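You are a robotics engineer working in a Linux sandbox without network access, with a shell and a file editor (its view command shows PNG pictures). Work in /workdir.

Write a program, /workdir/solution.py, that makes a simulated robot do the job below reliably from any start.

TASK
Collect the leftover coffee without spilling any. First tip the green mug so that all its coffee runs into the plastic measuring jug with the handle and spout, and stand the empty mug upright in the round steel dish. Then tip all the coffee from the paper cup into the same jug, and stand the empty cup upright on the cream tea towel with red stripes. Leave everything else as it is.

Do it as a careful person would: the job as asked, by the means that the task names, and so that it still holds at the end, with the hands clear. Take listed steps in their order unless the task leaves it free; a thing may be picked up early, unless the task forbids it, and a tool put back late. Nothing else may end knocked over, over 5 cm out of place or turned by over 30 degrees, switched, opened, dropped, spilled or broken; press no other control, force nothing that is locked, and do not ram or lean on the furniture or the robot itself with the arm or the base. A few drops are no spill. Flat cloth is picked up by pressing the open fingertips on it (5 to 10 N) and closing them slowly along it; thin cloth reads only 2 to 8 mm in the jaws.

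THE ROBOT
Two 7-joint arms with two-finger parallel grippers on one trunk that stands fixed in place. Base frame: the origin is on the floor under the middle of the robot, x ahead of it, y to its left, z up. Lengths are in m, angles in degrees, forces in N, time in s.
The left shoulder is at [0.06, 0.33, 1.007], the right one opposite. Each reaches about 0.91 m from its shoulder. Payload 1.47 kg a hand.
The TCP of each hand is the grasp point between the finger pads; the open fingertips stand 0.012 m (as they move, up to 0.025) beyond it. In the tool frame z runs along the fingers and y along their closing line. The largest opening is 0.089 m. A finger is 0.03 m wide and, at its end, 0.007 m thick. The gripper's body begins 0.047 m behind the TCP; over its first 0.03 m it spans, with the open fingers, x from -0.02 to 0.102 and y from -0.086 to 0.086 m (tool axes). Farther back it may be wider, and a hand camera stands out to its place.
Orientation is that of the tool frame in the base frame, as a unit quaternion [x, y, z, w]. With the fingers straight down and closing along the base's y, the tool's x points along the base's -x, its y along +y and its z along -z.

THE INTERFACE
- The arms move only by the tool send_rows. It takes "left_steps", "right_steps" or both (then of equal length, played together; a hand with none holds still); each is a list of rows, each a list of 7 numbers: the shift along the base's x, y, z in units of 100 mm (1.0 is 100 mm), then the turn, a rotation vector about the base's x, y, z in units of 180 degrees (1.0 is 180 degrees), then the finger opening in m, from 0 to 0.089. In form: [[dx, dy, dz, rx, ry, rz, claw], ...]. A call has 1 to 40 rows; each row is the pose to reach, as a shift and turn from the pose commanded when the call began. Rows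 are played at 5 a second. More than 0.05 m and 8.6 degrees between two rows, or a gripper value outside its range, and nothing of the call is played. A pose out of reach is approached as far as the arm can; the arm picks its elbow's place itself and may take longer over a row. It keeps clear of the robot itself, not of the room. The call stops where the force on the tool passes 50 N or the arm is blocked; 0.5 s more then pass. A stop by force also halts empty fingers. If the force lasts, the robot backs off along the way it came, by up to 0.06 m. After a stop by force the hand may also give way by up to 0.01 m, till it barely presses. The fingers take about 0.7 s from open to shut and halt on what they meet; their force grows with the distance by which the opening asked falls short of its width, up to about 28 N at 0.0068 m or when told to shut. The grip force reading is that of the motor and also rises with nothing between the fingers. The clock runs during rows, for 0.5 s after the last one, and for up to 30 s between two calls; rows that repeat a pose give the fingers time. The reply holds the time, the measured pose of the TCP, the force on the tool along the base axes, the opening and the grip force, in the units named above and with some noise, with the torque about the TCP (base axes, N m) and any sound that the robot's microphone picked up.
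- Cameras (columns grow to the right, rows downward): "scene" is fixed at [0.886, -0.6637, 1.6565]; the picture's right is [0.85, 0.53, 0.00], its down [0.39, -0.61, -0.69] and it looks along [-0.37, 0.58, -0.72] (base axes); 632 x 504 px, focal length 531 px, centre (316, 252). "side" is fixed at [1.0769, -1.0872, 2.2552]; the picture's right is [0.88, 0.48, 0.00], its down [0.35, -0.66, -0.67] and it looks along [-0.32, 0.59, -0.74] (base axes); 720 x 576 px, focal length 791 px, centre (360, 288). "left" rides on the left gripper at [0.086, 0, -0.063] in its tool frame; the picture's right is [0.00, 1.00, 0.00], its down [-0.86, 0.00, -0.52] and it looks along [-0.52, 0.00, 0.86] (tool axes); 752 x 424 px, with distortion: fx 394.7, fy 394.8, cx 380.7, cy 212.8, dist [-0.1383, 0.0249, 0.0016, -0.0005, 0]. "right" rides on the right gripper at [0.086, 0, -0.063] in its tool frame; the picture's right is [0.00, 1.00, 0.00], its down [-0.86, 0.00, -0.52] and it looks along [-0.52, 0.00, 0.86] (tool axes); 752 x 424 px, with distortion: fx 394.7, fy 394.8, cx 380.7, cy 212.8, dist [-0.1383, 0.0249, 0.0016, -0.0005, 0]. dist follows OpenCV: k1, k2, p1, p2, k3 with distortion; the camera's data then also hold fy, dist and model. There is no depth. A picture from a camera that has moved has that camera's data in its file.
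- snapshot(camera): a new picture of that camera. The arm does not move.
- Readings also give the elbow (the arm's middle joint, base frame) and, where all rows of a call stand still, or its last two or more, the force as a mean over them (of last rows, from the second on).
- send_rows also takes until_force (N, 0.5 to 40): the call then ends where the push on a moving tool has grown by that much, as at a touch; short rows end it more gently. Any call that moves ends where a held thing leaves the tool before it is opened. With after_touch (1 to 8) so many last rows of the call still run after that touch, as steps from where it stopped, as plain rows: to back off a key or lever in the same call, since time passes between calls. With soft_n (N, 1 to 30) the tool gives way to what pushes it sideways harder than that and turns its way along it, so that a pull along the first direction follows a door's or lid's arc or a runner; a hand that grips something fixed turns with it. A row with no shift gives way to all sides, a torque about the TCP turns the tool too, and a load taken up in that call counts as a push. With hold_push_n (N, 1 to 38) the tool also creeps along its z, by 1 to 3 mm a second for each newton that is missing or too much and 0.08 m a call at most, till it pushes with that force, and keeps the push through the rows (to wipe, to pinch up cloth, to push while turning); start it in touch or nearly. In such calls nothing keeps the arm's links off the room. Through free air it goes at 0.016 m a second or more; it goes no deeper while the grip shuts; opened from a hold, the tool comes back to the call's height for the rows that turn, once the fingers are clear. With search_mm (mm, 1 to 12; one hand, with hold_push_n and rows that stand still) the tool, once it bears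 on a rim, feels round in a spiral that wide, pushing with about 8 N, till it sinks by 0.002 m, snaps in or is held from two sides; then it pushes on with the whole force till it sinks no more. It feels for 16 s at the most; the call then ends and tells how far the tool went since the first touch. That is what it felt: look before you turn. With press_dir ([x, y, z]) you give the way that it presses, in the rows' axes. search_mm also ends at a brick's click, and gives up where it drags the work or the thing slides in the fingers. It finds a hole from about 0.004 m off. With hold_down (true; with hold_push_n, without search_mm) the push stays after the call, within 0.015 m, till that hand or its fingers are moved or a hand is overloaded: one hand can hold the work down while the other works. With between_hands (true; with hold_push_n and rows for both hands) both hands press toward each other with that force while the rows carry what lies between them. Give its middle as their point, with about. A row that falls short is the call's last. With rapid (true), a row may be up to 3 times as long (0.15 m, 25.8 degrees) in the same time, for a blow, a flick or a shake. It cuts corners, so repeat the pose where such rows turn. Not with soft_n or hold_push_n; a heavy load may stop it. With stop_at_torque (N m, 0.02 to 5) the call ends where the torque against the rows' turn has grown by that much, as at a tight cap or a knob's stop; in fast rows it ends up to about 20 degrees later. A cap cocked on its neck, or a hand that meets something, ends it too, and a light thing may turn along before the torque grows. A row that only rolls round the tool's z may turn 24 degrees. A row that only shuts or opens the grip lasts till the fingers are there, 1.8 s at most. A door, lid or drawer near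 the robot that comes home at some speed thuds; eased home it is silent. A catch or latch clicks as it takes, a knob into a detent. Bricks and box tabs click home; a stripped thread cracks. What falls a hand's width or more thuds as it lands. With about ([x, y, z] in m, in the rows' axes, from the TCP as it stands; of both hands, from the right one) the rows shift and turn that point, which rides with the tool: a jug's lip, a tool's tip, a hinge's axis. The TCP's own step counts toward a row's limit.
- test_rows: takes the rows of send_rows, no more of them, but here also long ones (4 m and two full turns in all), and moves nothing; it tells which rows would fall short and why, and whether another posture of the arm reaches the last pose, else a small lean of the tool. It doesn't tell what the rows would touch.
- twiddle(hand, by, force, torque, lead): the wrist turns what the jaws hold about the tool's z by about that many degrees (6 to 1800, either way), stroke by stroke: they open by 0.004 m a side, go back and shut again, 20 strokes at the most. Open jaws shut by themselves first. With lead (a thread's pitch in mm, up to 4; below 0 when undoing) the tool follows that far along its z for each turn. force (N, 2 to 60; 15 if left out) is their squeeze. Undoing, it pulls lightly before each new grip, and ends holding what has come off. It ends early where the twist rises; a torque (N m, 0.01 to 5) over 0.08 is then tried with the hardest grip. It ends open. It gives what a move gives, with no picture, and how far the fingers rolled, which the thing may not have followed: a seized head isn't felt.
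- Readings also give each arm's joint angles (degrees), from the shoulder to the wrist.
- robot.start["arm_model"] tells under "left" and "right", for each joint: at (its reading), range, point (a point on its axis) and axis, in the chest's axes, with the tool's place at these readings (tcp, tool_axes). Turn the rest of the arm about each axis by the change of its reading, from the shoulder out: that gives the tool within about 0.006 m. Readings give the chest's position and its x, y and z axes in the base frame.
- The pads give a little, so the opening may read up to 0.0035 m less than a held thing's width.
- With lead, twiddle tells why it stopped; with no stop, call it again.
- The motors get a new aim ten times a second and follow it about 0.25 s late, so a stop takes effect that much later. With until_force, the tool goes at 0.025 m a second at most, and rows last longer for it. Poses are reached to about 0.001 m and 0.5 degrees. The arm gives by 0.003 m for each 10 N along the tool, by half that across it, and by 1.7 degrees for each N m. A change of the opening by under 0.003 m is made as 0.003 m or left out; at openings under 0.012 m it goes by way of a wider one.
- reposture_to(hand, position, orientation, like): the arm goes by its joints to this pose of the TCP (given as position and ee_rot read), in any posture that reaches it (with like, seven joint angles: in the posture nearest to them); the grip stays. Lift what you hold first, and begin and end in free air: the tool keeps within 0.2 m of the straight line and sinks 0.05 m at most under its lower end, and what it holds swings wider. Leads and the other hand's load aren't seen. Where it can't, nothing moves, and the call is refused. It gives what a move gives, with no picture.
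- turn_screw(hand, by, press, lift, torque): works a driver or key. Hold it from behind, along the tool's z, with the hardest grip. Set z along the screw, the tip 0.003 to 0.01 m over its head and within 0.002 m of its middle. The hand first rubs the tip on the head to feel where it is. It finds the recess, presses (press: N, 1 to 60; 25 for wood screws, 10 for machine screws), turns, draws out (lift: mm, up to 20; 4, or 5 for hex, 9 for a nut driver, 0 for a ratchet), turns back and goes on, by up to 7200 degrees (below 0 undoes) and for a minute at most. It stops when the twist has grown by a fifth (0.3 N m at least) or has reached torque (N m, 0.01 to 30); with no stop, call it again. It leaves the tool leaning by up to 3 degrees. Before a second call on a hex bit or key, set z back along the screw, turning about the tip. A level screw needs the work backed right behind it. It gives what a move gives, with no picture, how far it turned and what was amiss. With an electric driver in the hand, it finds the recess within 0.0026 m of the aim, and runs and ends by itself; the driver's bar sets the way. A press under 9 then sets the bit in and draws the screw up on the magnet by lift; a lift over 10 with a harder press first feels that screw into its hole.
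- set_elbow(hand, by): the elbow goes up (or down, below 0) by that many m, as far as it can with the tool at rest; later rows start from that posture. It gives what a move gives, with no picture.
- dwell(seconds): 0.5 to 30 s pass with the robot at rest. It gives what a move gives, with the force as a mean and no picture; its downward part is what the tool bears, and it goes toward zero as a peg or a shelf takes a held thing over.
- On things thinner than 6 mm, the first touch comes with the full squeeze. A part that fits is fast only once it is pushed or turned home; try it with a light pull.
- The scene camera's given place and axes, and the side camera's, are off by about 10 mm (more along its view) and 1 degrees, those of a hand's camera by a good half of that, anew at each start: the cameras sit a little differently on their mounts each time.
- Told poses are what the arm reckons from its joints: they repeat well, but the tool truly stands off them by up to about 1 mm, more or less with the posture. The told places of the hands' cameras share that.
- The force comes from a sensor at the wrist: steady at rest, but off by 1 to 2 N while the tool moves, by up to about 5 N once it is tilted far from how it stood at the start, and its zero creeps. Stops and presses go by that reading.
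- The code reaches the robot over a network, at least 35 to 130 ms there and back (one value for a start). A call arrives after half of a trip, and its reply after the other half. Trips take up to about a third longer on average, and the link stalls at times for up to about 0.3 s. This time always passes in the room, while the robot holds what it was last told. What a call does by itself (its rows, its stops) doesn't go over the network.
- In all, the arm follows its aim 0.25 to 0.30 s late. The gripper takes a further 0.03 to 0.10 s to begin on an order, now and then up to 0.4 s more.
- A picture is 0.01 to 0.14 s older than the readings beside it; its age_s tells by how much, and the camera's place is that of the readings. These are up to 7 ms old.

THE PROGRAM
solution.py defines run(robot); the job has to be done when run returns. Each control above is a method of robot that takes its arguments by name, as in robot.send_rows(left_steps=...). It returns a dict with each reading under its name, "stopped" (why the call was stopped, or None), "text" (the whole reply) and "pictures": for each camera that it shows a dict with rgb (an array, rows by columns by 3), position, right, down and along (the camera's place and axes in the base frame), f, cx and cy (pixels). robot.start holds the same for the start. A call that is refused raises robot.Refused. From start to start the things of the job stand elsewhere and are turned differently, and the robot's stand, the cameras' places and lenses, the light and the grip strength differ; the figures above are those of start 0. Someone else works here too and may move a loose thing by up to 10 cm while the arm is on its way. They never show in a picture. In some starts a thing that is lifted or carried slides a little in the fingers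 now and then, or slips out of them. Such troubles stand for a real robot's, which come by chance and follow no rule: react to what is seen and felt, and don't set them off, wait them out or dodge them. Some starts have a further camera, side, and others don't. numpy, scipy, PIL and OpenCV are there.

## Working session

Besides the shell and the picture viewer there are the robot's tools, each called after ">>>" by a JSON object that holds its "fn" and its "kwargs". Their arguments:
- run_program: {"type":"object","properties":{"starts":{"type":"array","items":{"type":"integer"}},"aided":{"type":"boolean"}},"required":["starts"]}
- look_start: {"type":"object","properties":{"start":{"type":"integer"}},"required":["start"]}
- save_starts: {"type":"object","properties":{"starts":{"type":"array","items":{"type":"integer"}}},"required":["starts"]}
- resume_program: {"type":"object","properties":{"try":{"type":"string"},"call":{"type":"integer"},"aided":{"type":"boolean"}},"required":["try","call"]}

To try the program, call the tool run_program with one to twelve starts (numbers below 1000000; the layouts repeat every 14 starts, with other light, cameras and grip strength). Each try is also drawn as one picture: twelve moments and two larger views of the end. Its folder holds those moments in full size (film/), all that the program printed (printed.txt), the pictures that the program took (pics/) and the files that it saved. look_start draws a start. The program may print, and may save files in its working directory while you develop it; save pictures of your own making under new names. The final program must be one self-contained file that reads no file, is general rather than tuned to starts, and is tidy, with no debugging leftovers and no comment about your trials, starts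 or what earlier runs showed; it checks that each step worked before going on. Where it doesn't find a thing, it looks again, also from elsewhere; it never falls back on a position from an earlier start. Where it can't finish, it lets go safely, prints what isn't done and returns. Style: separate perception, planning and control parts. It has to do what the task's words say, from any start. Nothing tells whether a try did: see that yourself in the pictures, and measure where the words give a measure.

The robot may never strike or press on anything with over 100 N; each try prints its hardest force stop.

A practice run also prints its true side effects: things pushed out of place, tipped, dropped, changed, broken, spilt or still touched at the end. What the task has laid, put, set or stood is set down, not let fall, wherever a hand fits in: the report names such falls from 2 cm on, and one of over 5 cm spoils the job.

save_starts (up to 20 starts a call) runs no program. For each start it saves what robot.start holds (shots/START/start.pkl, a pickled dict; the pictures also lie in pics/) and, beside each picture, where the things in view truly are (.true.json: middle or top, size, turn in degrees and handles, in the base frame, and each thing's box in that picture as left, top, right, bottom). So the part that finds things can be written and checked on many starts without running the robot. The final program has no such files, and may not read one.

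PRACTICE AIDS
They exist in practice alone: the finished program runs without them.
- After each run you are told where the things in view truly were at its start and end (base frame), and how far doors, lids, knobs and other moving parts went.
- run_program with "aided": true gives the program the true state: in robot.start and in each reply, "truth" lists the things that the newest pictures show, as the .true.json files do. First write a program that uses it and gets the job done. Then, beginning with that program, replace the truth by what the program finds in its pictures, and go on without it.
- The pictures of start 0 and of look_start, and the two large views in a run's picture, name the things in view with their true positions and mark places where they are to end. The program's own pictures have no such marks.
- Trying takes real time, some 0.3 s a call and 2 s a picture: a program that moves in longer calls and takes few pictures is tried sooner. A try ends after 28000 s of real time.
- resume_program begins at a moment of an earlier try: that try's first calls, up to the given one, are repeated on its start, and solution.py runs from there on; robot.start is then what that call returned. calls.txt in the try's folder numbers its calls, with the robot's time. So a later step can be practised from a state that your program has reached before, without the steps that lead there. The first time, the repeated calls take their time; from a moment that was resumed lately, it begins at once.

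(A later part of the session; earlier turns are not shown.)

```bash
cd /workdir; ls; ls src runs shots; cat src/0_head.py
```

```text
V.pkl
base.py
bk.py
c1.py
c2.py
c3.py
cam.py
common.py
ex1.py
kin.py
lib.py
mont.py
pics
runs
shots
solution.py
src
start0
summ.py
t_plan.py
v
runs:
002_start3
003_start3
004_start3

shots:
0
1
10
11
12
13
14
15
16
17
18
19
2
3
4
5
6
7
8
9

src:
0_head.py
2_plan.py
"""Collect leftover coffee: empty the green mug and then the paper cup into the measuring jug,
and stand the mug in the steel dish and the cup on the striped tea towel.

Parts: shapes and geometry, perception, planning, control, the job.
Lengths are in metres, angles in radians, poses are 4 x 4 matrices in the base frame.
"""
from dataclasses import dataclass, field, replace

import cv2
import numpy as np
from scipy.optimize import least_squares
from scipy.spatial.transform import Rotation


# ======================================================================================
# Shapes and geometry
# ======================================================================================

DEG = np.pi / 180
UP = np.array([0.0, 0.0, 1.0])
SIDES = ("left", "right")


class Trouble(Exception):
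    """A step cannot be done."""


@dataclass(frozen=True)
class Shape:
    """An open round vessel. Its frame lies in the middle of its rim, with z along its axis."""
    name: str
    rim: float              # outer radius at the rim
    foot: float             # outer radius at the foot
    height: float
    floor: float            # height of the inner floor
    handle: tuple = ()      # middle line of the handle: (distance from the axis, depth under the rim)
    spout: float = 0.0      # how far the spout, opposite the handle, stands out

    def radius(self, depth):
        return self.rim + (self.foot - self.rim) * np.clip(depth / self.height, 0, 1)


MUG = Shape("green mug", 0.039, 0.038, 0.095, 0.007,
            handle=((0.048, 0.017), (0.058, 0.017), (0.068, 0.025), (0.072, 0.040), (0.068, 0.057),
                    (0.058, 0.070), (0.048, 0.076)))
CUP = Shape("paper cup", 0.045, 0.030, 0.112, 0.007)
JUG = Shape("measuring jug", 0.060, 0.047, 0.145, 0.003, spout=0.012,
            handle=((0.068, 0.012), (0.078, 0.012), (0.088, 0.015), (0.094, 0.028), (0.095, 0.048),
                    (0.096, 0.068), (0.096, 0.088)))
DISH = Shape("steel dish", 0.075, 0.066, 0.038, 0.014)


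@dataclass
class Thing:
    """A vessel that stands upright."""
    shape: Shape
    rim: np.ndarray         # middle of the rim
    yaw: float = 0.0        # direction of the handle


@dataclass
class Load:
    """A vessel in a hand."""
    shape: Shape
    hold: np.ndarray        # pose of the tool in the vessel's frame
    handle: float           # direction of the handle in the vessel's frame

    def pose(self, tool):
        return tool @ np.linalg.inv(self.hold)

    def points(self):
        """Points that span the vessel, in its own frame."""
        ring = heading(np.arange(12) * 30 * DEG)
        handle = [(out + 0.006) * heading(self.handle) - depth * UP for out, depth in self.shape.handle]
        return np.vstack([self.shape.rim * ring, self.shape.foot * ring - self.shape.height * UP, *handle])


@dataclass
class Towel:
    """The part of the tea towel that lies between its stripes."""
    middle: np.ndarray
    axes: np.ndarray        # rows: unit vectors along and across the stripes
    half: np.ndarray        # half its size along these

    def inset(self, points):
        """How far points lie inside its border."""
        return (self.half - np.abs((points - self.middle) @ self.axes.T)).min(-1)


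@dataclass
class World:
    """What is known of the bench."""
    table: float
    things: dict = field(default_factory=dict)
    towel: Towel = None
    clutter: np.ndarray = None      # height to keep above, for each cell of the bench map


BENCH_CORNER = np.array([0.2, -0.9])    # the part of the base's x-y plane that is mapped
BENCH_SIZE = np.array([1.0, 1.8])
CLUTTER_CELL = 0.01


def heading(angle):
    angle = np.asarray(angle, float)
    return np.stack([np.cos(angle), np.sin(angle), np.zeros_like(angle)], -1)


def bearing(vector):
    return np.arctan2(vector[..., 1], vector[..., 0])


def wrap(angle):
    return (angle + np.pi) % (2 * np.pi) - np.pi


def length(vector):
    return np.linalg.norm(vector, axis=-1)


def turn(rotvec):
    rotvec = np.asarray(rotvec, float)
    return Rotation.from_rotvec(rotvec.reshape(-1, 3)).as_matrix().reshape(rotvec.shape[:-1] + (3, 3))


def turn_between(start, end):
    """Rotation vector, in base axes, from one pose to another."""
    change = end[..., :3, :3] @ np.swapaxes(start[..., :3, :3], -1, -2)
    return Rotation.from_matrix(change.reshape(-1, 3, 3)).as_rotvec().reshape(change.shape[:-1])


def frame(position, rotation=np.eye(3)):
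    position = np.asarray(position, float)
    pose = np.zeros(np.broadcast_shapes(position.shape[:-1], rotation.shape[:-2]) + (4, 4))
    pose[..., :3, :3], pose[..., :3, 3], pose[..., 3, 3] = rotation, position, 1
    return pose


def upright(position, yaw):
    return frame(position, turn(np.asarray(yaw, float)[..., None] * UP))


def place_of(pose):
    return pose[..., :3, 3]


def apply(pose, points):
    """Points (n, 3) given in the frame of each pose, in the base frame."""
    return points @ np.swapaxes(pose[..., :3, :3], -1, -2) + pose[..., None, :3, 3]


def glide(start, end, shares):
    """Poses at the given shares of the straight way from start to end."""
    shift, spin = place_of(end) - place_of(start), turn_between(start, end)
    shares = np.asarray(shares)[:, None]
    return frame(place_of(start)[..., None, :] + shares * shift[..., None, :],
                 turn(shares * spin[..., None, :]) @ start[..., None, :3, :3])


def even(steps):
    return np.arange(1, steps + 1) / steps


def eased(steps):
    return (1 - np.cos(np.pi * even(steps))) / 2


def at_height(points, z):
    return np.asarray(points) * [1, 1, 0] + z * UP
```

```bash
cd /workdir; cat src/2_plan.py; cat t_plan.py
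```

```text
# ======================================================================================
# Planning
# ======================================================================================

@dataclass(frozen=True)
class Grip:
    """How a vessel is taken from the side, with the hand's camera on top."""
    pitch: float            # of the fingers, under the level
    depth: float            # of the TCP under the rim
    short: float            # of the TCP before the axis
    standoff: float         # the last, straight part of the approach
    slant: float            # between approach and pouring direction; keeps the lower finger high
    opening: float          # asked of the fingers while they hold it

    def hold(self):
        return frame([-self.short, 0, -self.depth], pitched(self.pitch))


GRIPS = {MUG: Grip(45 * DEG, 0.022, 0.003, 0.07, 50 * DEG, 0.060),
         CUP: Grip(15 * DEG, 0.050, 0.007, 0.08, 70 * DEG, 0.068)}

FREE_HEIGHT = 0.26          # of the TCP over the table, where a hand may change its posture
CARRY_GAP = 0.03            # between a carried vessel and the jug's rim
POUR_GAP = 0.015            # between the jug's rim and whatever is lowest while pouring
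LIP_BEFORE = 0.010          # the lip stays this far before the jug's axis, as the stream runs forward
FULL_TILT = 110 * DEG
IMPOSSIBLE = 1000.0

CAMERA_IN_TOOL = frame([0.086, 0, -0.063], np.array([[0, -0.856, -0.517], [1, 0, 0], [0, -0.517, 0.856]]))

# The hand as spheres: x, y, z in the tool frame, and radius.
HAND = np.array(
    [(0, 0, -0.066, 0.020), (0, 0, -0.105, 0.034), (0, 0, -0.135, 0.040), (0, 0, -0.162, 0.052),
     (0, 0, -0.205, 0.044), (0, 0, -0.250, 0.046), (0.092, 0, -0.074, 0.022), (0.062, 0, -0.105, 0.012),
     (-0.042, 0, -0.092, 0.022), (-0.042, 0, -0.112, 0.022)]
    + [(x, sign * y, z, r) for sign in (1, -1) for x, y, z, r in
       [(0, 0.032, -0.066, 0.020), (0, 0.025, -0.100, 0.030), (0, 0.072, -0.070, 0.016),
        (0, 0.056, -0.042, 0.017), (0.008, 0.049, -0.018, 0.009), (-0.008, 0.049, -0.018, 0.009),
        (0.008, 0.047, 0.005, 0.008), (-0.008, 0.047, 0.005, 0.008)]])

# The arm as spheres: from joint, to joint, share of the way, joint whose axis gives a sideways
# offset, that offset, and radius. The first UPPER_ARM of them lie before the forearm.
LINKS = ((1, 3, 0.0, 1, 0.0, 0.065), (1, 3, 0.0, 1, 0.06, 0.06), (1, 3, 0.35, 1, 0.02, 0.06),
         (1, 3, 0.65, 1, 0.0, 0.055), (1, 3, 1.0, 3, 0.05, 0.06), (1, 3, 1.0, 3, -0.05, 0.06),
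         (3, 5, 0.3, 3, 0.0, 0.07), (3, 5, 0.55, 5, -0.01, 0.055), (3, 5, 0.78, 5, -0.06, 0.04),
         (3, 5, 1.0, 5, -0.075, 0.042), (3, 5, 1.0, 5, -0.01, 0.05))
UPPER_ARM = 4

# The robot's stand as spheres in the chest's axes: the two columns and the mast.
STAND = np.array([(0.06, y, z, 0.06) for y in (0.33, -0.33) for z in (-0.22, -0.14, -0.07)]
                 + [(-0.107, 0, z, 0.045) for z in np.arange(-0.22, 0.7, 0.07)])


def pitched(pitch):
    """Tool axes for fingers that point along x and down by the pitch, with the camera on top."""
    sin, cos = np.sin(pitch), np.cos(pitch)
    return np.array([[sin, 0, cos], [0, -1, 0], [cos, 0, -sin]])


def backed_off(tool, distance):
    return tool @ frame([0, 0, -distance])


def raised_to(tool, z):
    return frame(at_height(place_of(tool), z), tool[..., :3, :3])


def carry_path(start, end, shoulder, shares):
    """Poses of an upright vessel between two poses; it turns the way that does not wind up the wrist."""
    yaws = [bearing(pose[..., :3, 0]) for pose in (start, end)]
    out = [bearing(place_of(pose) - shoulder) for pose in (start, end)]
    spin = wrap(out[1] - out[0]) + wrap(yaws[1] - out[1]) - wrap(yaws[0] - out[0])
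    shift = place_of(end) - place_of(start)
    return upright(place_of(start)[..., None, :] + shares[:, None] * shift[..., None, :],
                   yaws[0][..., None] + shares * spin[..., None])


def pour_path(load, jug, direction, slant, tilts):
    """Poses of a vessel that tips toward the direction, with its lip over the jug's middle.

    At each tilt it is as low as it can be with the vessel and the hand above the jug's rim.
    """
    lip = load.shape.rim * heading(slant)
    tipped = frame(np.zeros(3), turn(np.outer(tilts, heading(slant + np.pi / 2)))) @ frame(-lip)
    lowest = np.minimum(apply(tipped, load.points())[..., 2].min(-1),
                        (apply(tipped @ load.hold, HAND[:, :3])[..., 2] - HAND[:, 3]).min(-1))
    gap = np.interp(tilts, [0, 30 * DEG], [CARRY_GAP, POUR_GAP])
    aim = upright(jug.rim - LIP_BEFORE * heading(direction), direction - slant)
    return aim @ frame(np.outer(gap - lowest, UP)) @ tipped


def distance_to(thing, points):
    """Distance of points from a standing vessel, taken as solid."""
    shape, offset = thing.shape, points - thing.rim
    over = offset[..., 2]
    aside = length(offset[..., :2]) - shape.radius(-over)
    if shape.handle:
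        way, reach = heading(thing.yaw)[:2], max(out for out, _ in shape.handle)
        along = np.clip(offset[..., :2] @ way, 0.01 - shape.rim - shape.spout, reach)
        aside = np.minimum(aside, length(offset[..., :2] - along[..., None] * way) - 0.01)
    return np.hypot(np.maximum(aside, 0), np.maximum(over, 0)) + np.minimum(np.maximum(aside, over), 0)


def crowding(margin, least, wanted):
    """Cost of a margin: nothing above the wanted one, prohibitive under the least."""
    return 4 * (np.maximum(wanted - margin, 0) / (wanted - least)) ** 2 + IMPOSSIBLE * (margin < least)


class Kinematics:
    """One arm's model. Every method works on a batch of postures."""

    def __init__(self, start, side):
        model = start["arm_model"][side]
        chest = frame(start["chest position"], np.array(start["chest axes"]).T)
        self.reference = np.radians(model["at"])
        self.low, self.high = np.radians(model["range"]).T
        self.points = apply(chest, np.array(model["point"]))
        axes = np.array(model["axis"]) @ chest[:3, :3].T
        self.axes = axes / length(axes)[:, None]
        self.tool = chest @ frame(model["tcp"], Rotation.from_matrix(np.array(model["tool_axes"]).T).as_matrix())
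        self.shoulder = self.points[0]
        self.stand = np.c_[apply(chest, STAND[:, :3]), STAND[:, 3]]

    def forward(self, joints):
        """The tool's pose, and a point on and the direction of each joint's axis."""
        turns = turn((joints - self.reference)[..., None] * self.axes)
        rotation, shift = np.eye(3), np.zeros((len(joints), 3))
        points, axes = np.zeros((2, len(joints), 7, 3))
        for k in range(7):
            points[:, k], axes[:, k] = rotation @ self.points[k] + shift, rotation @ self.axes[k]
            rotation = rotation @ turns[:, k]
            shift = points[:, k] - rotation @ self.points[k]
        return frame(shift, rotation) @ self.tool, points, axes

    def approach(self, joints, goal, rounds, relax=False):
        """Reach the goal with the least joint motion, as the arm itself does; relax also lifts the elbow.

        Returns the joints, the remaining error and the distance from a singular posture.
        """
        for k in range(rounds):
            tool, points, axes = self.forward(joints)
            error = np.c_[place_of(goal) - place_of(tool), 0.3 * turn_between(tool, goal)]
            effect = np.concatenate([np.cross(axes, place_of(tool)[:, None] - points), 0.3 * axes], 2)
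            square = effect.swapaxes(1, 2) @ effect
            wish = -joints * [0, 0, 0.3, 0, 0.03, 0, 0.03] * (relax and k < rounds - 8)
            rest = error[..., None] - effect.swapaxes(1, 2) @ wish[..., None]
            step = wish + (effect @ np.linalg.solve(square + 1e-5 * np.eye(6), rest))[..., 0]
            step /= np.maximum(1, np.abs(step).max(1, keepdims=True) / 0.35)
            joints = np.clip(joints + step, self.low, self.high)
        return joints, length(error), np.sqrt(np.abs(np.linalg.eigvalsh(square)[:, 0]))

    def postures(self, goals):
        """Elbow-up postures for the goals, with the wrist bent either way: goal numbers and joints."""
        wrists = [(j5, j6, j7) for j5 in (-1.3, 0, 1.3) for j6 in (-0.7, 1.2) for j7 in (-1.8, 0, 1.8)]
        which = np.repeat(np.arange(len(goals)), len(wrists))
        seeds = np.tile([(0, 0.1, 0, 2.0, *wrist) for wrist in wrists], (len(goals), 1))
        seeds[:, 0] = bearing(place_of(backed_off(goals, 0.25)) - self.shoulder)[which] * self.axes[0, 2]
        joints, error, _ = self.approach(seeds, goals[which], 45, relax=True)
        good = np.flatnonzero((error < 1e-3) & (np.abs(joints[:, 2]) < 1.2))
        good = good[np.unique(np.c_[which[good], np.round(joints[good, 4:] / 0.5)], axis=0, return_index=True)[1]]
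        return which[good], joints[good]

    def spheres(self, joints):
        """The arm and the hand as spheres (x, y, z, radius)."""
        tool, points, axes = self.forward(joints)
        links = [points[:, a] + share * (points[:, b] - points[:, a]) + offset * axes[:, axis]
                 for a, b, share, axis, offset, _ in LINKS]
        centres = np.concatenate([np.stack(links, 1), apply(tool, HAND[:, :3])], 1)
        radii = np.r_[[link[-1] for link in LINKS], HAND[:, 3]]
        return np.dstack([centres, np.broadcast_to(radii, centres.shape[:2])])


@dataclass
class Options:
    """Candidate plans: where each leaves the arm and the vessel, its cost, and its first decision."""
    joints: np.ndarray
    vessel: np.ndarray
    handle: np.ndarray
    cost: np.ndarray
    choice: list

    def take(self, index):
        return Options(self.joints[index], self.vessel[index], self.handle[index], self.cost[index],
                       [self.choice[k] for k in index])

    def best(self, count, step):
        order = np.argsort(self.cost)[:count]
        order = order[self.cost[order] < IMPOSSIBLE]
        if not len(order):
            raise Trouble(f"no clear way to {step}")
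        return self.take(order)

    def branch(self, choices):
        """Every plan combined with every choice; also returns the number of the choice in each."""
        parent, which = np.divmod(np.arange(len(self.cost) * len(choices)), len(choices))
        options = self.take(parent)
        options.choice = [choices[k] if made is None else made for made, k in zip(options.choice, which)]
        return options, which


class Planner:
    """Chooses one arm's next move by simulating many ways of doing it and the steps that follow."""

    def __init__(self, kinematics, joints, world, other_arm):
        self.kinematics, self.joints, self.world = kinematics, joints, world
        self.fixed = np.vstack([kinematics.stand, other_arm[other_arm[:, 3] > 0.015]])

    # ---- costs

    def clearance_cost(self, joints, touched=(), carried=None):
        """Cost of coming near anything but the touched shapes, for postures (plans, steps, 7)."""
        spheres = self.kinematics.spheres(joints.reshape(-1, 7)).reshape(*joints.shape[:2], -1, 4)
        upper, moving = spheres[:, :, :UPPER_ARM], spheres[:, :, UPPER_ARM:]
        cells = ((moving[..., :2] - BENCH_CORNER) / CLUTTER_CELL).astype(int)
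        ground = self.world.table
        if self.world.clutter is not None:
            cells = np.clip(cells, 0, np.array(self.world.clutter.shape) - 1)
            ground = ground + self.world.clutter[cells[..., 0], cells[..., 1]]
        cost = crowding((moving[..., 2] - moving[..., 3] - ground).min((1, 2)), 0.003, 0.03)
        big = moving[:, :, moving[0, 0, :, 3] > 0.015]
        gaps = [length(big[..., :3] - ball[:3]) - big[..., 3] - ball[3] for ball in self.fixed]
        cost += crowding(np.min(gaps, (0, 2, 3)), 0.015, 0.06)
        hand = big[:, :, len(LINKS) - UPPER_ARM:, None]
        own = length(hand[..., :3] - upper[:, :, None, :, :3]) - hand[..., 3] - upper[:, :, None, :, 3]
        cost += crowding(own.min((1, 2, 3)), 0.01, 0.04)
        if carried is not None:
            moving = np.concatenate([moving, np.pad(carried, [(0, 0)] * 3 + [(0, 1)])], 2)
        for shape, thing in self.world.things.items():
            if shape not in touched:
                cost += crowding((distance_to(thing, moving[..., :3]) - moving[..., 3]).min((1, 2)), 0.005, 0.03)
        return cost

    def follow(self, joints, tools, touched=(), carried=None):
        """Let the arm follow tool paths (plans, steps, 4, 4): its last posture and the cost."""
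        track, errors, freedom = [joints], [], []
        for step in range(tools.shape[1]):
            joints, error, free = self.kinematics.approach(joints, tools[:, step], 4)
            track.append(joints), errors.append(error), freedom.append(free)
        track = np.stack(track, 1)
        to_stop = np.minimum(track - self.kinematics.low, self.kinematics.high - track)[:, 1:].min((1, 2))
        cost = (IMPOSSIBLE * (np.max(errors, 0) > 0.002) + crowding(to_stop, 3 * DEG, 20 * DEG)
                + crowding(np.min(freedom, 0), 0.012, 0.06) + 0.1 * length(np.diff(track, axis=1)).sum(1))
        return joints, cost + self.clearance_cost(track[:, 1:], touched, carried)

    def follow_loaded(self, options, load, vessels, touched=()):
        """The same for paths of a held vessel."""
        turned = vessels @ upright(np.zeros(3), options.handle - load.handle)[:, None]
        return self.follow(options.joints, vessels @ load.hold, (load.shape, *touched), apply(turned, load.points()))

    def swing_cost(self, joints):
        """Cost of going straight by the joints from the present posture to the given ones."""
        track = self.joints + even(10)[:, None] * (joints - self.joints)[:, None]
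        return self.clearance_cost(track) + 0.03 * length(joints - self.joints)

    # ---- stages; each adds one step of the job to the candidate plans

    def grasps(self, thing):
        grip, shape = GRIPS[thing.shape], thing.shape
        # The handle has to point toward the hand or away from it, clear of the fingers.
        aside = np.array([a + b for a in (0, 180) for b in range(-48, 49, 12)] if shape.handle
                         else range(0, 360, 10)) * DEG
        vessels = upright(thing.rim, thing.yaw - aside)
        ready = backed_off(vessels @ grip.hold(), grip.standoff)
        hover = raised_to(ready, self.world.table + FREE_HEIGHT)
        which, joints = self.kinematics.postures(hover)
        if not len(which):
            raise Trouble(f"the {shape.name} is out of reach")
        vessels, ready, hover, aside = vessels[which], ready[which], hover[which], aside[which]
        options = Options(joints, raised_to(vessels, self.carry_height(shape)), aside, self.swing_cost(joints),
                          [(bearing(vessel[:3, 0]), posture) for vessel, posture in zip(vessels, joints)])
        down = np.concatenate([glide(hover, ready, even(4)), glide(ready, vessels @ grip.hold(), even(3))], 1)
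        options.joints, cost = self.follow(joints, down, (shape,))
        options.cost += cost + bool(shape.handle) * np.sin(aside) ** 4
        options.joints, cost = self.follow(options.joints, glide(vessels, options.vessel, even(4)) @ grip.hold(),
                                           (shape,))
        options.cost += cost
        return options.best(12, f"take the {shape.name}")

    def pours(self, options, load):
        slant = GRIPS[load.shape].slant
        choices = [(direction, side * slant) for direction in np.arange(0, 360, 15) * DEG for side in (1, -1)]
        tilts = np.linspace(0, FULL_TILT, 12)
        paths = np.array([pour_path(load, self.world.things[JUG], *choice, tilts) for choice in choices])
        options, which = options.branch(choices)
        paths, slants = paths[which], np.array(choices)[which, 1]
        carry = carry_path(options.vessel, paths[:, 0], self.kinematics.shoulder, even(12))
        options.joints, cost = self.follow_loaded(options, load, carry)
        options.cost += cost + self.follow_loaded(options, load, paths, (JUG,))[1]
        if load.shape.handle:       # a handle near the lip would catch drips
            options.cost += 6 * np.maximum(np.cos(options.handle - slants), 0) ** 2
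        options.vessel = paths[:, 0]
        return options.best(10, f"pour from the {load.shape.name}")

    def set_downs(self, options, load, spots, support):
        choices = [(yaw, spot) for yaw in np.arange(0, 360, 15) * DEG for spot, _ in spots]
        options, which = options.branch(choices)
        down = np.array([upright(spot + load.shape.height * UP, yaw) for yaw, spot in choices])[which]
        over = raised_to(down, self.carry_height(load.shape))
        carry = carry_path(options.vessel, over, self.kinematics.shoulder, even(12))
        options.joints, cost = self.follow_loaded(options, load, np.concatenate([carry, glide(over, down, even(4))], 1),
                                                  support)
        away = backed_off(down @ load.hold, GRIPS[load.shape].standoff)
        leave = np.concatenate([glide(down @ load.hold, away, even(2)),
                                glide(away, raised_to(away, self.world.table + FREE_HEIGHT), even(3))], 1)
        options.cost += cost + self.follow(options.joints, leave, (load.shape,))[1]
        options.cost += np.array([cost for _, cost in spots])[which % len(spots)]
        return options.best(1, f"set the {load.shape.name} down")

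    def carry_height(self, shape):
        return self.world.table + JUG.height + CARRY_GAP + shape.height

    def destination(self, shape):
        """Spots where the vessel's foot is to stand, each with a cost, and the shapes it may touch there."""
        if shape is MUG:
            return [(at_height(self.world.things[DISH].rim, self.world.table + DISH.floor), 0.0)], (DISH,)
        towel = self.world.towel
        offsets = [np.array([a, b]) @ towel.axes for a in (-0.08, 0, 0.08) for b in (-0.13, -0.065, 0, 0.065, 0.13)]
        return [(towel.middle + offset, 8 * length(offset)) for offset in offsets], ()

    def holding(self, load, tool):
        """The present state as the only candidate, with the vessel raised to be carried."""
        pose = load.pose(tool)
        vessel = upright(at_height(place_of(pose), self.carry_height(load.shape)), bearing(pose[:3, 0]))
        joints = self.follow(self.joints[None], glide(tool, vessel @ load.hold, even(4))[None])[0]
        return Options(joints, vessel[None], np.array([load.handle]), np.zeros(1), [None])

    # ---- decisions

    def choose_grasp(self, thing, full):
        """The direction to approach from, and the posture to begin in."""
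        load = Load(thing.shape, GRIPS[thing.shape].hold(), 0.0)
        options = self.grasps(thing)
        if full:
            options = self.pours(options, load)
        return self.set_downs(options.best(4, "go on"), load, *self.destination(thing.shape)).choice[0]

    def choose_pour(self, load, tool):
        """The direction to pour in, and where the lip lies on the vessel."""
        options = self.pours(self.holding(load, tool), load)
        return self.set_downs(options.best(3, "go on"), load, *self.destination(load.shape)).choice[0]

    def choose_set_down(self, load, tool, spots, support):
        """The direction in which the hand points, and the spot."""
        return self.set_downs(self.holding(load, tool), load, spots, support).choice[0]

    def choose_views(self, target, yaw, pitch, distance):
        """Tool poses and postures, best first, that show the target from about the given direction."""
        wishes = np.array([(a * DEG, b * DEG, c) for a in (-40, -20, 0, 20, 40) for b in (0, 15) for c in (0, 0.07)])
        cameras = np.array([upright(target, yaw + a) @ frame(np.zeros(3), pitched(pitch + b) @ turn(UP * np.pi / 2))
                            @ frame([0, 0, -distance - c]) for a, b, c in wishes])
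        tools = cameras @ np.linalg.inv(CAMERA_IN_TOOL)
        which, joints = self.kinematics.postures(tools)
        if not len(which):
            return []
        tools = tools[which]
        cost = (self.swing_cost(joints) + self.follow(joints, tools[:, None])[1] + np.abs(wishes[which]) @ [3, 3, 8]
                + IMPOSSIBLE * (tools[:, 2, 3] < self.world.table + FREE_HEIGHT))
        return [(tools[k], joints[k]) for k in np.argsort(cost) if cost[k] < IMPOSSIBLE]


import sys,time,pickle
exec(open('src/0_head.py').read()+open('src/2_plan.py').read())
from bk import truth,start
np.set_printoptions(precision=2,suppress=True,linewidth=170)
def world_of(T):
    w=World(0.76)
    for sh,n,off in((MUG,'mug',0.019),(JUG,'measuring jug',0.015),(CUP,'paper cup',0)):
        y=T[n]['yaw']*DEG; w.things[sh]=Thing(sh,at_height(np.array(T[n]['centre'])-off*heading(y),0.76+sh.height),y)
    w.things[DISH]=Thing(DISH,at_height(T['parts dish']['top'],0.76+DISH.height))
    m=np.array(T['striped linen tea towel']['centre']); w.towel=Towel(m,np.eye(3)[:2],np.array([.21,.22]))
    X,Y=np.meshgrid(np.arange(100)*.01+.2,np.arange(180)*.01-.9,indexing='ij')
    w.clutter=np.where((X>m[0]-0.21)&((np.abs(Y-m[1])>0.3)|(X>m[0]+0.21)),0.06+np.maximum(0,X-m[0]+0.05)*2,0)
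    return w
def sim(s,w,verbose=True):
    st=start(s); K={k:Kinematics(st,k) for k in SIDES}; q={k:np.radians(st[k+'_joint angles']) for k in SIDES}
    def P(k):
        o=SIDES[k=='left']; return Planner(K[k],q[k],w,K[o].spheres(q[o][None])[0])
    def view(k,*a):
        v=P(k).choose_views(*a); q[k]=v[0][1]
        if verbose>1: print('  view',k,len(v),place_of(v[0][0]),np.degrees(q[k]).round())
    for k,sg in (('left',1),('right',-1)): view(k,np.array([0.5,sg*0.3,0.76]),0,75*DEG,0.5)
    out=[]
    for sh,k,o,sg in((MUG,'left','right',1),(CUP,'right','left',-1)):
        view(o,w.things[JUG].rim,sg*90*DEG,35*DEG,0.45)
        t=time.time(); p=P(k); load=Load(sh,GRIPS[sh].hold(),0.)
        g=p.grasps(w.things[sh]); n1=len(g.cost); g.choice=[(c,i) for i,c in enumerate(g.choice)]
        yaw,qq=p.choose_grasp(w.things[sh],True); t=time.time()-t
        i=[i for (c,i) in g.choice if abs(c[0]-yaw)<1e-6 and np.allclose(c[1],qq)][0]
        load.handle=g.handle[i]; q[k]=g.joints[i]; tool=g.vessel[i]@load.hold
        p=P(k); d,sl=p.choose_pour(load,tool); o2=p.pours(p.holding(load,tool),load); j=o2.choice.index((d,sl))
        q[k]=o2.joints[j]; tool=o2.vessel[j]@load.hold; p=P(k); o3=p.set_downs(p.holding(load,tool),load,*p.destination(sh))
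        if verbose: print(s,sh.name,'t%.0f'%t,'n',n1,'yaw %.0f handle %.0f c %.1f'%(yaw/DEG,wrap(load.handle)/DEG,g.cost[i]),np.degrees(qq).round(),'| pour %.0f %.0f c %.1f'%(wrap(d)/DEG,sl/DEG,o2.cost[j]),np.degrees(q[k]).round(),'| set %.0f'%(wrap(o3.choice[0][0])/DEG),o3.choice[0][1],'c %.1f'%o3.cost[0],np.degrees(o3.joints[0]).round(),flush=True)
        out.append((g.cost[i],o2.cost[j],o3.cost[0]))
        w.things[sh]=Thing(sh,o3.choice[0][1]+sh.height*UP,o3.choice[0][0]+load.handle)
        a=raised_to(backed_off(upright(w.things[sh].rim,o3.choice[0][0])@load.hold,0.07),1.02); q[k]=K[k].approach(o3.joints,a[None],20)[0][0]
    return out
if __name__=='__main__':
    for s in map(int,sys.argv[1:]):
        try: sim(s,world_of(truth(s)),2 if s==0 else 1)
        except Trouble as e: print(s,'TROUBLE',e)
```

```bash
cd /workdir; cat cam.py bk.py mont.py; cat solution.py
```

```text
import numpy as np, cv2
from scipy.spatial.transform import Rotation as Rot
from scipy.optimize import least_squares
class View:
    def __init__(s,name,pic):
        s.name=name; s.rgb=np.ascontiguousarray(pic['rgb']); s.f=np.array([pic['f'],pic.get('fy',pic['f'])]); s.c=np.array([pic['cx'],pic['cy']],float)
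        s.k=np.array(pic.get('dist',np.zeros(5)),float)
        s.p0=np.array(pic['position'],float); s.R0=Rot.from_matrix(np.c_[pic['right'],pic['down'],pic['along']]).as_matrix(); s.fix(np.zeros(6))
    def fix(s,x): s.p=s.p0+s.R0@x[:3]; s.R=s.R0@Rot.from_rotvec(x[3:]).as_matrix()
    def proj(s,P):
        c=(np.asarray(P)-s.p)@s.R; z=np.maximum(c[...,2],1e-3); x=c[...,0]/z; y=c[...,1]/z; r2=np.minimum(x*x+y*y,3); k1,k2,p1,p2,k3=s.k
        g=1+r2*(k1+r2*(k2+r2*k3))
        return np.stack([x*g+2*p1*x*y+p2*(r2+2*x*x),y*g+p1*(r2+2*y*y)+2*p2*x*y],-1)*s.f+s.c
    def ray(s,uv):
        K=np.array([[s.f[0],0,s.c[0]],[0,s.f[1],s.c[1]],[0,0,1]])
        n=cv2.undistortPointsIter(np.asarray(uv,float).reshape(-1,1,2),K,s.k,None,None,(3,30,1e-9)).reshape(-1,2)
        return np.c_[n,np.ones(len(n))]@s.R.T
    def hit(s,uv,z):
        d=s.ray(uv); return s.p+d*((z-s.p[2])/d[:,2])[:,None]
    def ortho(s,z,x0,x1,y0,y1,res):
        X,Y=np.meshgrid(np.arange(x0,x1,res),np.arange(y0,y1,res),indexing='ij')
        uv=s.proj(np.stack([X,Y,np.full_like(X,z)],-1)).astype(np.float32)
        return cv2.remap(s.rgb,uv[...,0],uv[...,1],cv2.INTER_CUBIC)
def calib(views,z=0.76,verbose=True):
    res=0.0012; sift=cv2.SIFT_create(4000,contrastThreshold=0.015); F=[]
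    for v in views:
        g=cv2.cvtColor(v.ortho(z,0.25,1.1,-0.8,0.8,res),cv2.COLOR_RGB2GRAY)
        kp,de=sift.detectAndCompute(g,cv2.erode((g>0).astype(np.uint8),np.ones((15,15))))
        xy=np.array([[0.25+k.pt[1]*res,-0.8+k.pt[0]*res] for k in kp]).reshape(-1,2); F.append((xy,de))
    M=[]
    for i in range(len(views)):
        for j in range(i):
            if len(F[i][0])<5 or len(F[j][0])<5: continue
            mask=(np.linalg.norm(F[i][0][:,None]-F[j][0],axis=2)<0.05).astype(np.uint8)
            m=[(a[0].queryIdx,a[0].trainIdx) for a in cv2.BFMatcher().knnMatch(F[i][1],F[j][1],2,mask) if len(a)==2 and a[0].distance<0.7*a[1].distance]
            if len(m)<15: continue
            m=np.array(m); a=F[i][0][m[:,0]]; b=F[j][0][m[:,1]]
            Hm,inl=cv2.findHomography(a*1000,b*1000,cv2.RANSAC,1.5)
            if inl is None or inl.sum()<12: continue
            inl=inl.ravel()>0; zz=np.full(inl.sum(),z)
            M.append((i,j,views[i].proj(np.c_[a[inl],zz]),views[j].proj(np.c_[b[inl],zz])))
    names=sorted({v.name for v in views})
    def f(x):
        for v in views: v.fix(x[1+6*names.index(v.name):][:6])
        r=[(views[i].hit(a,x[0])-views[j].hit(b,x[0]))[:,:2].ravel()/0.001/np.sqrt(max(1,len(a)/20)) for i,j,a,b in M]
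        return np.concatenate(r+[x[1:]/np.tile([0.007]*3+[0.012]*3,len(names))*0.5])
    x=least_squares(f,np.r_[z,np.zeros(6*len(names))],loss='soft_l1',x_scale=0.01).x; f(x)
    if verbose:
        print('z',x[0]); 
        for k,n in enumerate(names): print(n,x[1+6*k:][:3]*1000,np.degrees(x[4+6*k:][:3]))
        for i,j,a,b in M: d=(views[i].hit(a,x[0])-views[j].hit(b,x[0]))[:,:2]*1000; print(i,j,views[i].name,views[j].name,len(a),d.mean(0).round(2),d.std(0).round(2))
    return x
import numpy as np, pickle, json, glob
from scipy.spatial.transform import Rotation as Rot
def rv2m(v): 
    v=np.asarray(v,float); return Rot.from_rotvec(v.reshape(-1,3)).as_matrix().reshape(v.shape[:-1]+(3,3))
def m2rv(m): return Rot.from_matrix(m.reshape(-1,3,3)).as_rotvec().reshape(m.shape[:-2]+(3,))
class Kin:
    def __init__(s,start,side):
        m=start['arm_model'][side]; c=np.array(start['chest position']); A=np.array(start['chest axes']).T
        s.q0=np.radians(m['at']); s.lim=np.radians(m['range'])
        s.pt=np.array(m['point'])@A.T+c; s.ax=np.array(m['axis'])@A.T; s.ax/=np.linalg.norm(s.ax,axis=1)[:,None]
        s.tcp=A@np.array(m['tcp'])+c; s.R=Rot.from_matrix(A@np.array(m['tool_axes']).T).as_matrix()
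        s.K=np.array([np.cross(np.eye(3),a) for a in s.ax]); s.K2=s.K@s.K
    def fk(s,q):
        n=len(q); d=q-s.q0
        r=np.eye(3)+np.sin(d)[...,None,None]*s.K+(1-np.cos(d))[...,None,None]*s.K2
        R=np.tile(np.eye(3),(n,1,1)); t=np.zeros((n,3)); P=np.zeros((n,7,3)); X=np.zeros((n,7,3))
        for i in range(7):
            P[:,i]=R@s.pt[i]+t; X[:,i]=R@s.ax[i]
            R=R@r[:,i]; t=P[:,i]-R@s.pt[i]
        return R@s.tcp+t, R@s.R, P, X
    def ik(s,p,R,q,it=3,pref=None):
        for k in range(it):
            pp,RR,P,X=s.fk(q)
            E=R@RR.transpose(0,2,1)
            e=np.c_[p-pp,0.3*m2rv(E)]
            J=np.concatenate([np.cross(X,pp[:,None]-P),0.3*X],2)
            Ji=J@np.linalg.inv(J.transpose(0,2,1)@J+1e-5*np.eye(6))
            dq=(Ji@e[...,None])[...,0]
            if pref is not None and k<it-5:
                g=0.3*(pref-q)*np.array([0,0,1,0,0.3,0,0]); dq+=g-(Ji@(J.transpose(0,2,1)@g[...,None]))[...,0]
            dq*=np.minimum(1,0.3/np.abs(dq).max(1,keepdims=True).clip(1e-9))
            q=np.clip(q+dq,s.lim[:,0],s.lim[:,1])
        sv=np.linalg.svd(J,compute_uv=False)[:,-1]
        return q,np.linalg.norm(e,axis=1),sv
def tool(yaw,pitch,camtop):
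    y,p=np.radians([yaw,pitch]); f=np.array([np.cos(y),np.sin(y),0]); u=np.array([0,0,1.])
    z=f*np.cos(p)-u*np.sin(p); x=(f*np.sin(p)+u*np.cos(p))*(1 if camtop else -1)
    return np.c_[x,np.cross(z,x),z]
def truth(s):
    T={}
    for f in glob.glob(f'/workdir/shots/{s}/pics/*.true.json'):
        for t in json.load(open(f))['things']: T[t['name']]=t
    return T
def start(s): return pickle.load(open(f'/workdir/shots/{s}/start.pkl','rb'))
def u(a): return np.array([np.cos(np.radians(a)),np.sin(np.radians(a)),0])
import cv2, numpy as np, sys
def mont(files,out,cols=3,scale=1.0):
    ims=[cv2.imread(f) if isinstance(f,str) else f for f in files]
    ims=[cv2.resize(i,None,fx=scale,fy=scale,interpolation=cv2.INTER_AREA if scale<1 else cv2.INTER_CUBIC) for i in ims]
    h=max(i.shape[0] for i in ims); w=max(i.shape[1] for i in ims)
    rows=(len(ims)+cols-1)//cols
    M=np.zeros((rows*h,cols*w,3),np.uint8)
    for k,i in enumerate(ims):
        M[k//cols*h:k//cols*h+i.shape[0],k%cols*w:k%cols*w+i.shape[1]]=i
    cv2.imwrite(out,M)
if __name__=='__main__':
    mont(sys.argv[4:],sys.argv[1],int(sys.argv[2]),float(sys.argv[3]))
import numpy as np, pickle, cv2
from scipy.spatial.transform import Rotation as Rot
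np.set_printoptions(precision=4,suppress=True,linewidth=160)
def tool(yaw,pitch,camtop):
    y,p=np.radians([yaw,pitch]); f=np.array([np.cos(y),np.sin(y),0]); u=np.array([0,0,1.])
    z=f*np.cos(p)-u*np.sin(p); x=(f*np.sin(p)+u*np.cos(p))*(1 if camtop else -1)
    return np.c_[x,np.cross(z,x),z]
class H:
    def __init__(s,robot,side):
        s.r=robot; s.side=side; s.last=robot.start
        s.p=np.array(robot.start[side+'_position']); s.R=Rot.from_quat(robot.start[side+'_ee_rot']).as_matrix(); s.w=min(0.089,robot.start[side+'_width']+0.0003)
    def path(s,poses,w=None,**kw):
        if w is not None: s.w=w
        for i in range(0,len(poses),40):
            ch=poses[i:i+40]
            rows=[[*map(float,(p-s.p)*10),*map(float,Rot.from_matrix(R@s.R.T).as_rotvec()/np.pi),s.w] for p,R in ch]
            r=s.r.send_rows(**{s.side+'_steps':rows},**kw); s.last=r
            s.p,s.R=ch[-1]
            p=np.array(r[s.side+'_position']); R=Rot.from_quat(r[s.side+'_ee_rot']).as_matrix()
            print(s.side,'t',r['clock'],'p',p,'err',round(np.linalg.norm(p-s.p)*1000,1),round(np.degrees(Rot.from_matrix(R@s.R.T).magnitude()),2),'q',r[s.side+'_joint angles'],'F',r[s.side+'_force'],'T',r[s.side+'_wrist_torque'],'w',r[s.side+'_width'],r[s.side+'_gripper_force'],r['stopped'],list(r.get('pictures',{})))
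            if r['stopped']:
                s.p,s.R=p,R; break
        return r
    def line(s,p,R,v=0.035,a=7,p0=None,R0=None):
        p0=s.p if p0 is None else p0; R0=s.R if R0 is None else R0
        rv=Rot.from_matrix(R@R0.T).as_rotvec(); p=np.array(p)
        n=max(1,int(np.ceil(max(np.linalg.norm(p-p0)/v,np.degrees(np.linalg.norm(rv))/a))))
        return [(p0+(p-p0)*k/n,Rot.from_rotvec(rv*k/n).as_matrix()@R0) for k in range(1,n+1)]
    def go(s,p,R=None,v=0.035,a=7,w=None,**kw):
        return s.path(s.line(p,s.R if R is None else R,v,a),w,**kw)
    def grip(s,w,n=4): return s.path([(s.p,s.R)]*n,w)
SH=[]
def snap(robot,cam):
    r=robot.snapshot(camera=cam); SH.append((cam,r)); return r
def save(name='shots.pkl'): pickle.dump(SH,open(name,'wb'))
def rv2m(v): 
    v=np.asarray(v,float); return Rot.from_rotvec(v.reshape(-1,3)).as_matrix().reshape(v.shape[:-1]+(3,3))
def m2rv(m): return Rot.from_matrix(m.reshape(-1,3,3)).as_rotvec().reshape(m.shape[:-2]+(3,))
class Kin:
    def __init__(s,start,side):
        m=start['arm_model'][side]; c=np.array(start['chest position']); A=np.array(start['chest axes']).T
        s.q0=np.radians(m['at']); s.lim=np.radians(m['range'])
        s.pt=np.array(m['point'])@A.T+c; s.ax=np.array(m['axis'])@A.T; s.ax/=np.linalg.norm(s.ax,axis=1)[:,None]
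        s.tcp=A@np.array(m['tcp'])+c; s.R=Rot.from_matrix(A@np.array(m['tool_axes']).T).as_matrix()
        s.K=np.array([np.cross(np.eye(3),a) for a in s.ax]); s.K2=s.K@s.K
    def fk(s,q):
        n=len(q); d=q-s.q0
        r=np.eye(3)+np.sin(d)[...,None,None]*s.K+(1-np.cos(d))[...,None,None]*s.K2
        R=np.tile(np.eye(3),(n,1,1)); t=np.zeros((n,3)); P=np.zeros((n,7,3)); X=np.zeros((n,7,3))
        for i in range(7):
            P[:,i]=R@s.pt[i]+t; X[:,i]=R@s.ax[i]
            R=R@r[:,i]; t=P[:,i]-R@s.pt[i]
        return R@s.tcp+t, R@s.R, P, X
    def ik(s,p,R,q,it=3,pref=None):
        for k in range(it):
            pp,RR,P,X=s.fk(q)
            E=R@RR.transpose(0,2,1)
            e=np.c_[p-pp,0.3*m2rv(E)]
            J=np.concatenate([np.cross(X,pp[:,None]-P),0.3*X],2)
            Ji=J@np.linalg.inv(J.transpose(0,2,1)@J+1e-5*np.eye(6))
            dq=(Ji@e[...,None])[...,0]
            if pref is not None and k<it-5:
                g=0.3*(pref-q)*np.array([0,0,1,0,0.3,0,0]); dq+=g-(Ji@(J.transpose(0,2,1)@g[...,None]))[...,0]
            dq*=np.minimum(1,0.3/np.abs(dq).max(1,keepdims=True).clip(1e-9))
            q=np.clip(q+dq,s.lim[:,0],s.lim[:,1])
        sv=np.linalg.svd(J,compute_uv=False)[:,-1]
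        return q,np.linalg.norm(e,axis=1),sv
def u(a): return np.array([np.cos(np.radians(a)),np.sin(np.radians(a)),0])
def seeds(K,p,R):
    az=np.arctan2(p[1]-K.pt[0,1],p[0]-K.pt[0,0])*K.ax[0,2]
    Q=np.array([[az,0.2,0,1.9,j5,j6,j7] for j7 in(-2.2,-0.8,0.8,2.2) for j5 in(-1.2,0,1.2) for j6 in (0.3,1.5)])
    q,e,sv=K.ik(np.tile(p,(len(Q),1)),np.tile(R,(len(Q),1,1)),Q,50,np.zeros(7))
    c=np.abs(q[:,2])+0.5*np.abs(q[:,4])+0.3*np.abs(q[:,6])+100*(e>1e-3)
    return q[c.argmin()]
def repost(h,K,p,R):
    q=seeds(K,np.array(p),R)
    r=h.r.reposture_to(hand=h.side,position=[float(x) for x in p],orientation=[float(x) for x in Rot.from_matrix(R).as_quat()],like=[float(x) for x in np.degrees(q)])
    h.p,h.R=np.array(p,float),R; print('repost',r['clock'],np.degrees(q).round(),r[h.side+'_joint angles'],r[h.side+'_position'],r['stopped'])
def lookpose(target,yaw,down,dist):
    Rm=tool(yaw,down-31.1,True); along=Rm@np.array([-0.517,0,0.856])
    return np.array(target)-along*dist-Rm@np.array([0.086,0,-0.063]),Rm
def weigh(h,tag):
    r=h.r.dwell(seconds=1); print('  weigh',tag,r[h.side+'_force'],r[h.side+'_wrist_torque'],r[h.side+'_width'],r[h.side+'_gripper_force'],[ (t['name'],t.get('centre'),t.get('tilt')) for t in r.get('truth',[]) if t['name'] in('mug','paper cup')])
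def run(robot):
    T={t['name']:t for t in robot.start['truth']}
    L=H(robot,'left'); R=H(robot,'right'); KL=Kin(robot.start,'left'); KR=Kin(robot.start,'right')
    SH.append(('start',robot.start))
    j=np.array(T['measuring jug']['centre'])-0.015*u(T['measuring jug']['yaw']); c=np.array(T['paper cup']['centre'])
    c[2]=0.872; j[2]=0.905
    repost(L,KL,*lookpose(j+[0,-0.05,0.02],-90,30,0.42)); snap(robot,'left')
    yaw=60; G=tool(yaw,15,True); tcp=c-[0,0,0.05]-0.007*u(yaw)
    repost(R,KR,tcp-0.1*G[:,2]+[0,0,0.12],G); snap(robot,'right')
    R.go(tcp-0.08*G[:,2]); snap(robot,'right'); weigh(R,'empty')
    R.go(tcp,v=0.008,until_force=4); snap(robot,'right')
    for w in (0.083,0.080,0.077,0.074,0.071,0.068):
        R.grip(w,3); weigh(R,w)
        if R.last['right_gripper_force']>12: break
    snap(robot,'right'); snap(robot,'left')
    R.go(tcp+[0,0,0.02],v=0.005); weigh(R,'lifted')
    R.go(tcp+[0,0,0.19],v=0.015); weigh(R,'up'); snap(robot,'right')
    dd=u(-40); G2=tool(45,15,True); off=-0.007*u(45)-[0,0,0.05]-0.045*dd; ax=np.cross([0,0,1],dd)
    def pose(th):
        M=rv2m(ax*np.radians(th)); hgt=np.interp(th,[0,30,50,70,90,110],[0.135,0.11,0.06,0.035,0.03,0.035]); return j-0.018*dd+[0,0,hgt]+M@off,M@G2
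    R.go(*pose(0),v=0.015,a=3); weigh(R,'over'); snap(robot,'left'); snap(robot,'right')
    a=0
    for b in (40,55,65,75,85,92,100):
        R.path([pose(t) for t in np.linspace(a,b,int((b-a)/2)+1)[1:]]); a=b; snap(robot,'right'); snap(robot,'left'); weigh(R,b)
    R.path([pose(t) for t in np.linspace(100,0,25)[1:]]); weigh(R,'back'); snap(robot,'left'); snap(robot,'right')
    top=np.array([0.76,-0.08,0.835]); G3=tool(55,15,True)
    R.go([top[0],top[1],R.p[2]],G3,v=0.02,a=4); R.go(top,v=0.015); snap(robot,'right'); snap(robot,'left')
    R.go(top-[0,0,0.025],v=0.002,until_force=2); weigh(R,'down'); R.grip(0.089); snap(robot,'right')
    R.go(R.p-0.08*G3[:,2],v=0.01); snap(robot,'right'); snap(robot,'scene'); snap(robot,'left')
    save()
```

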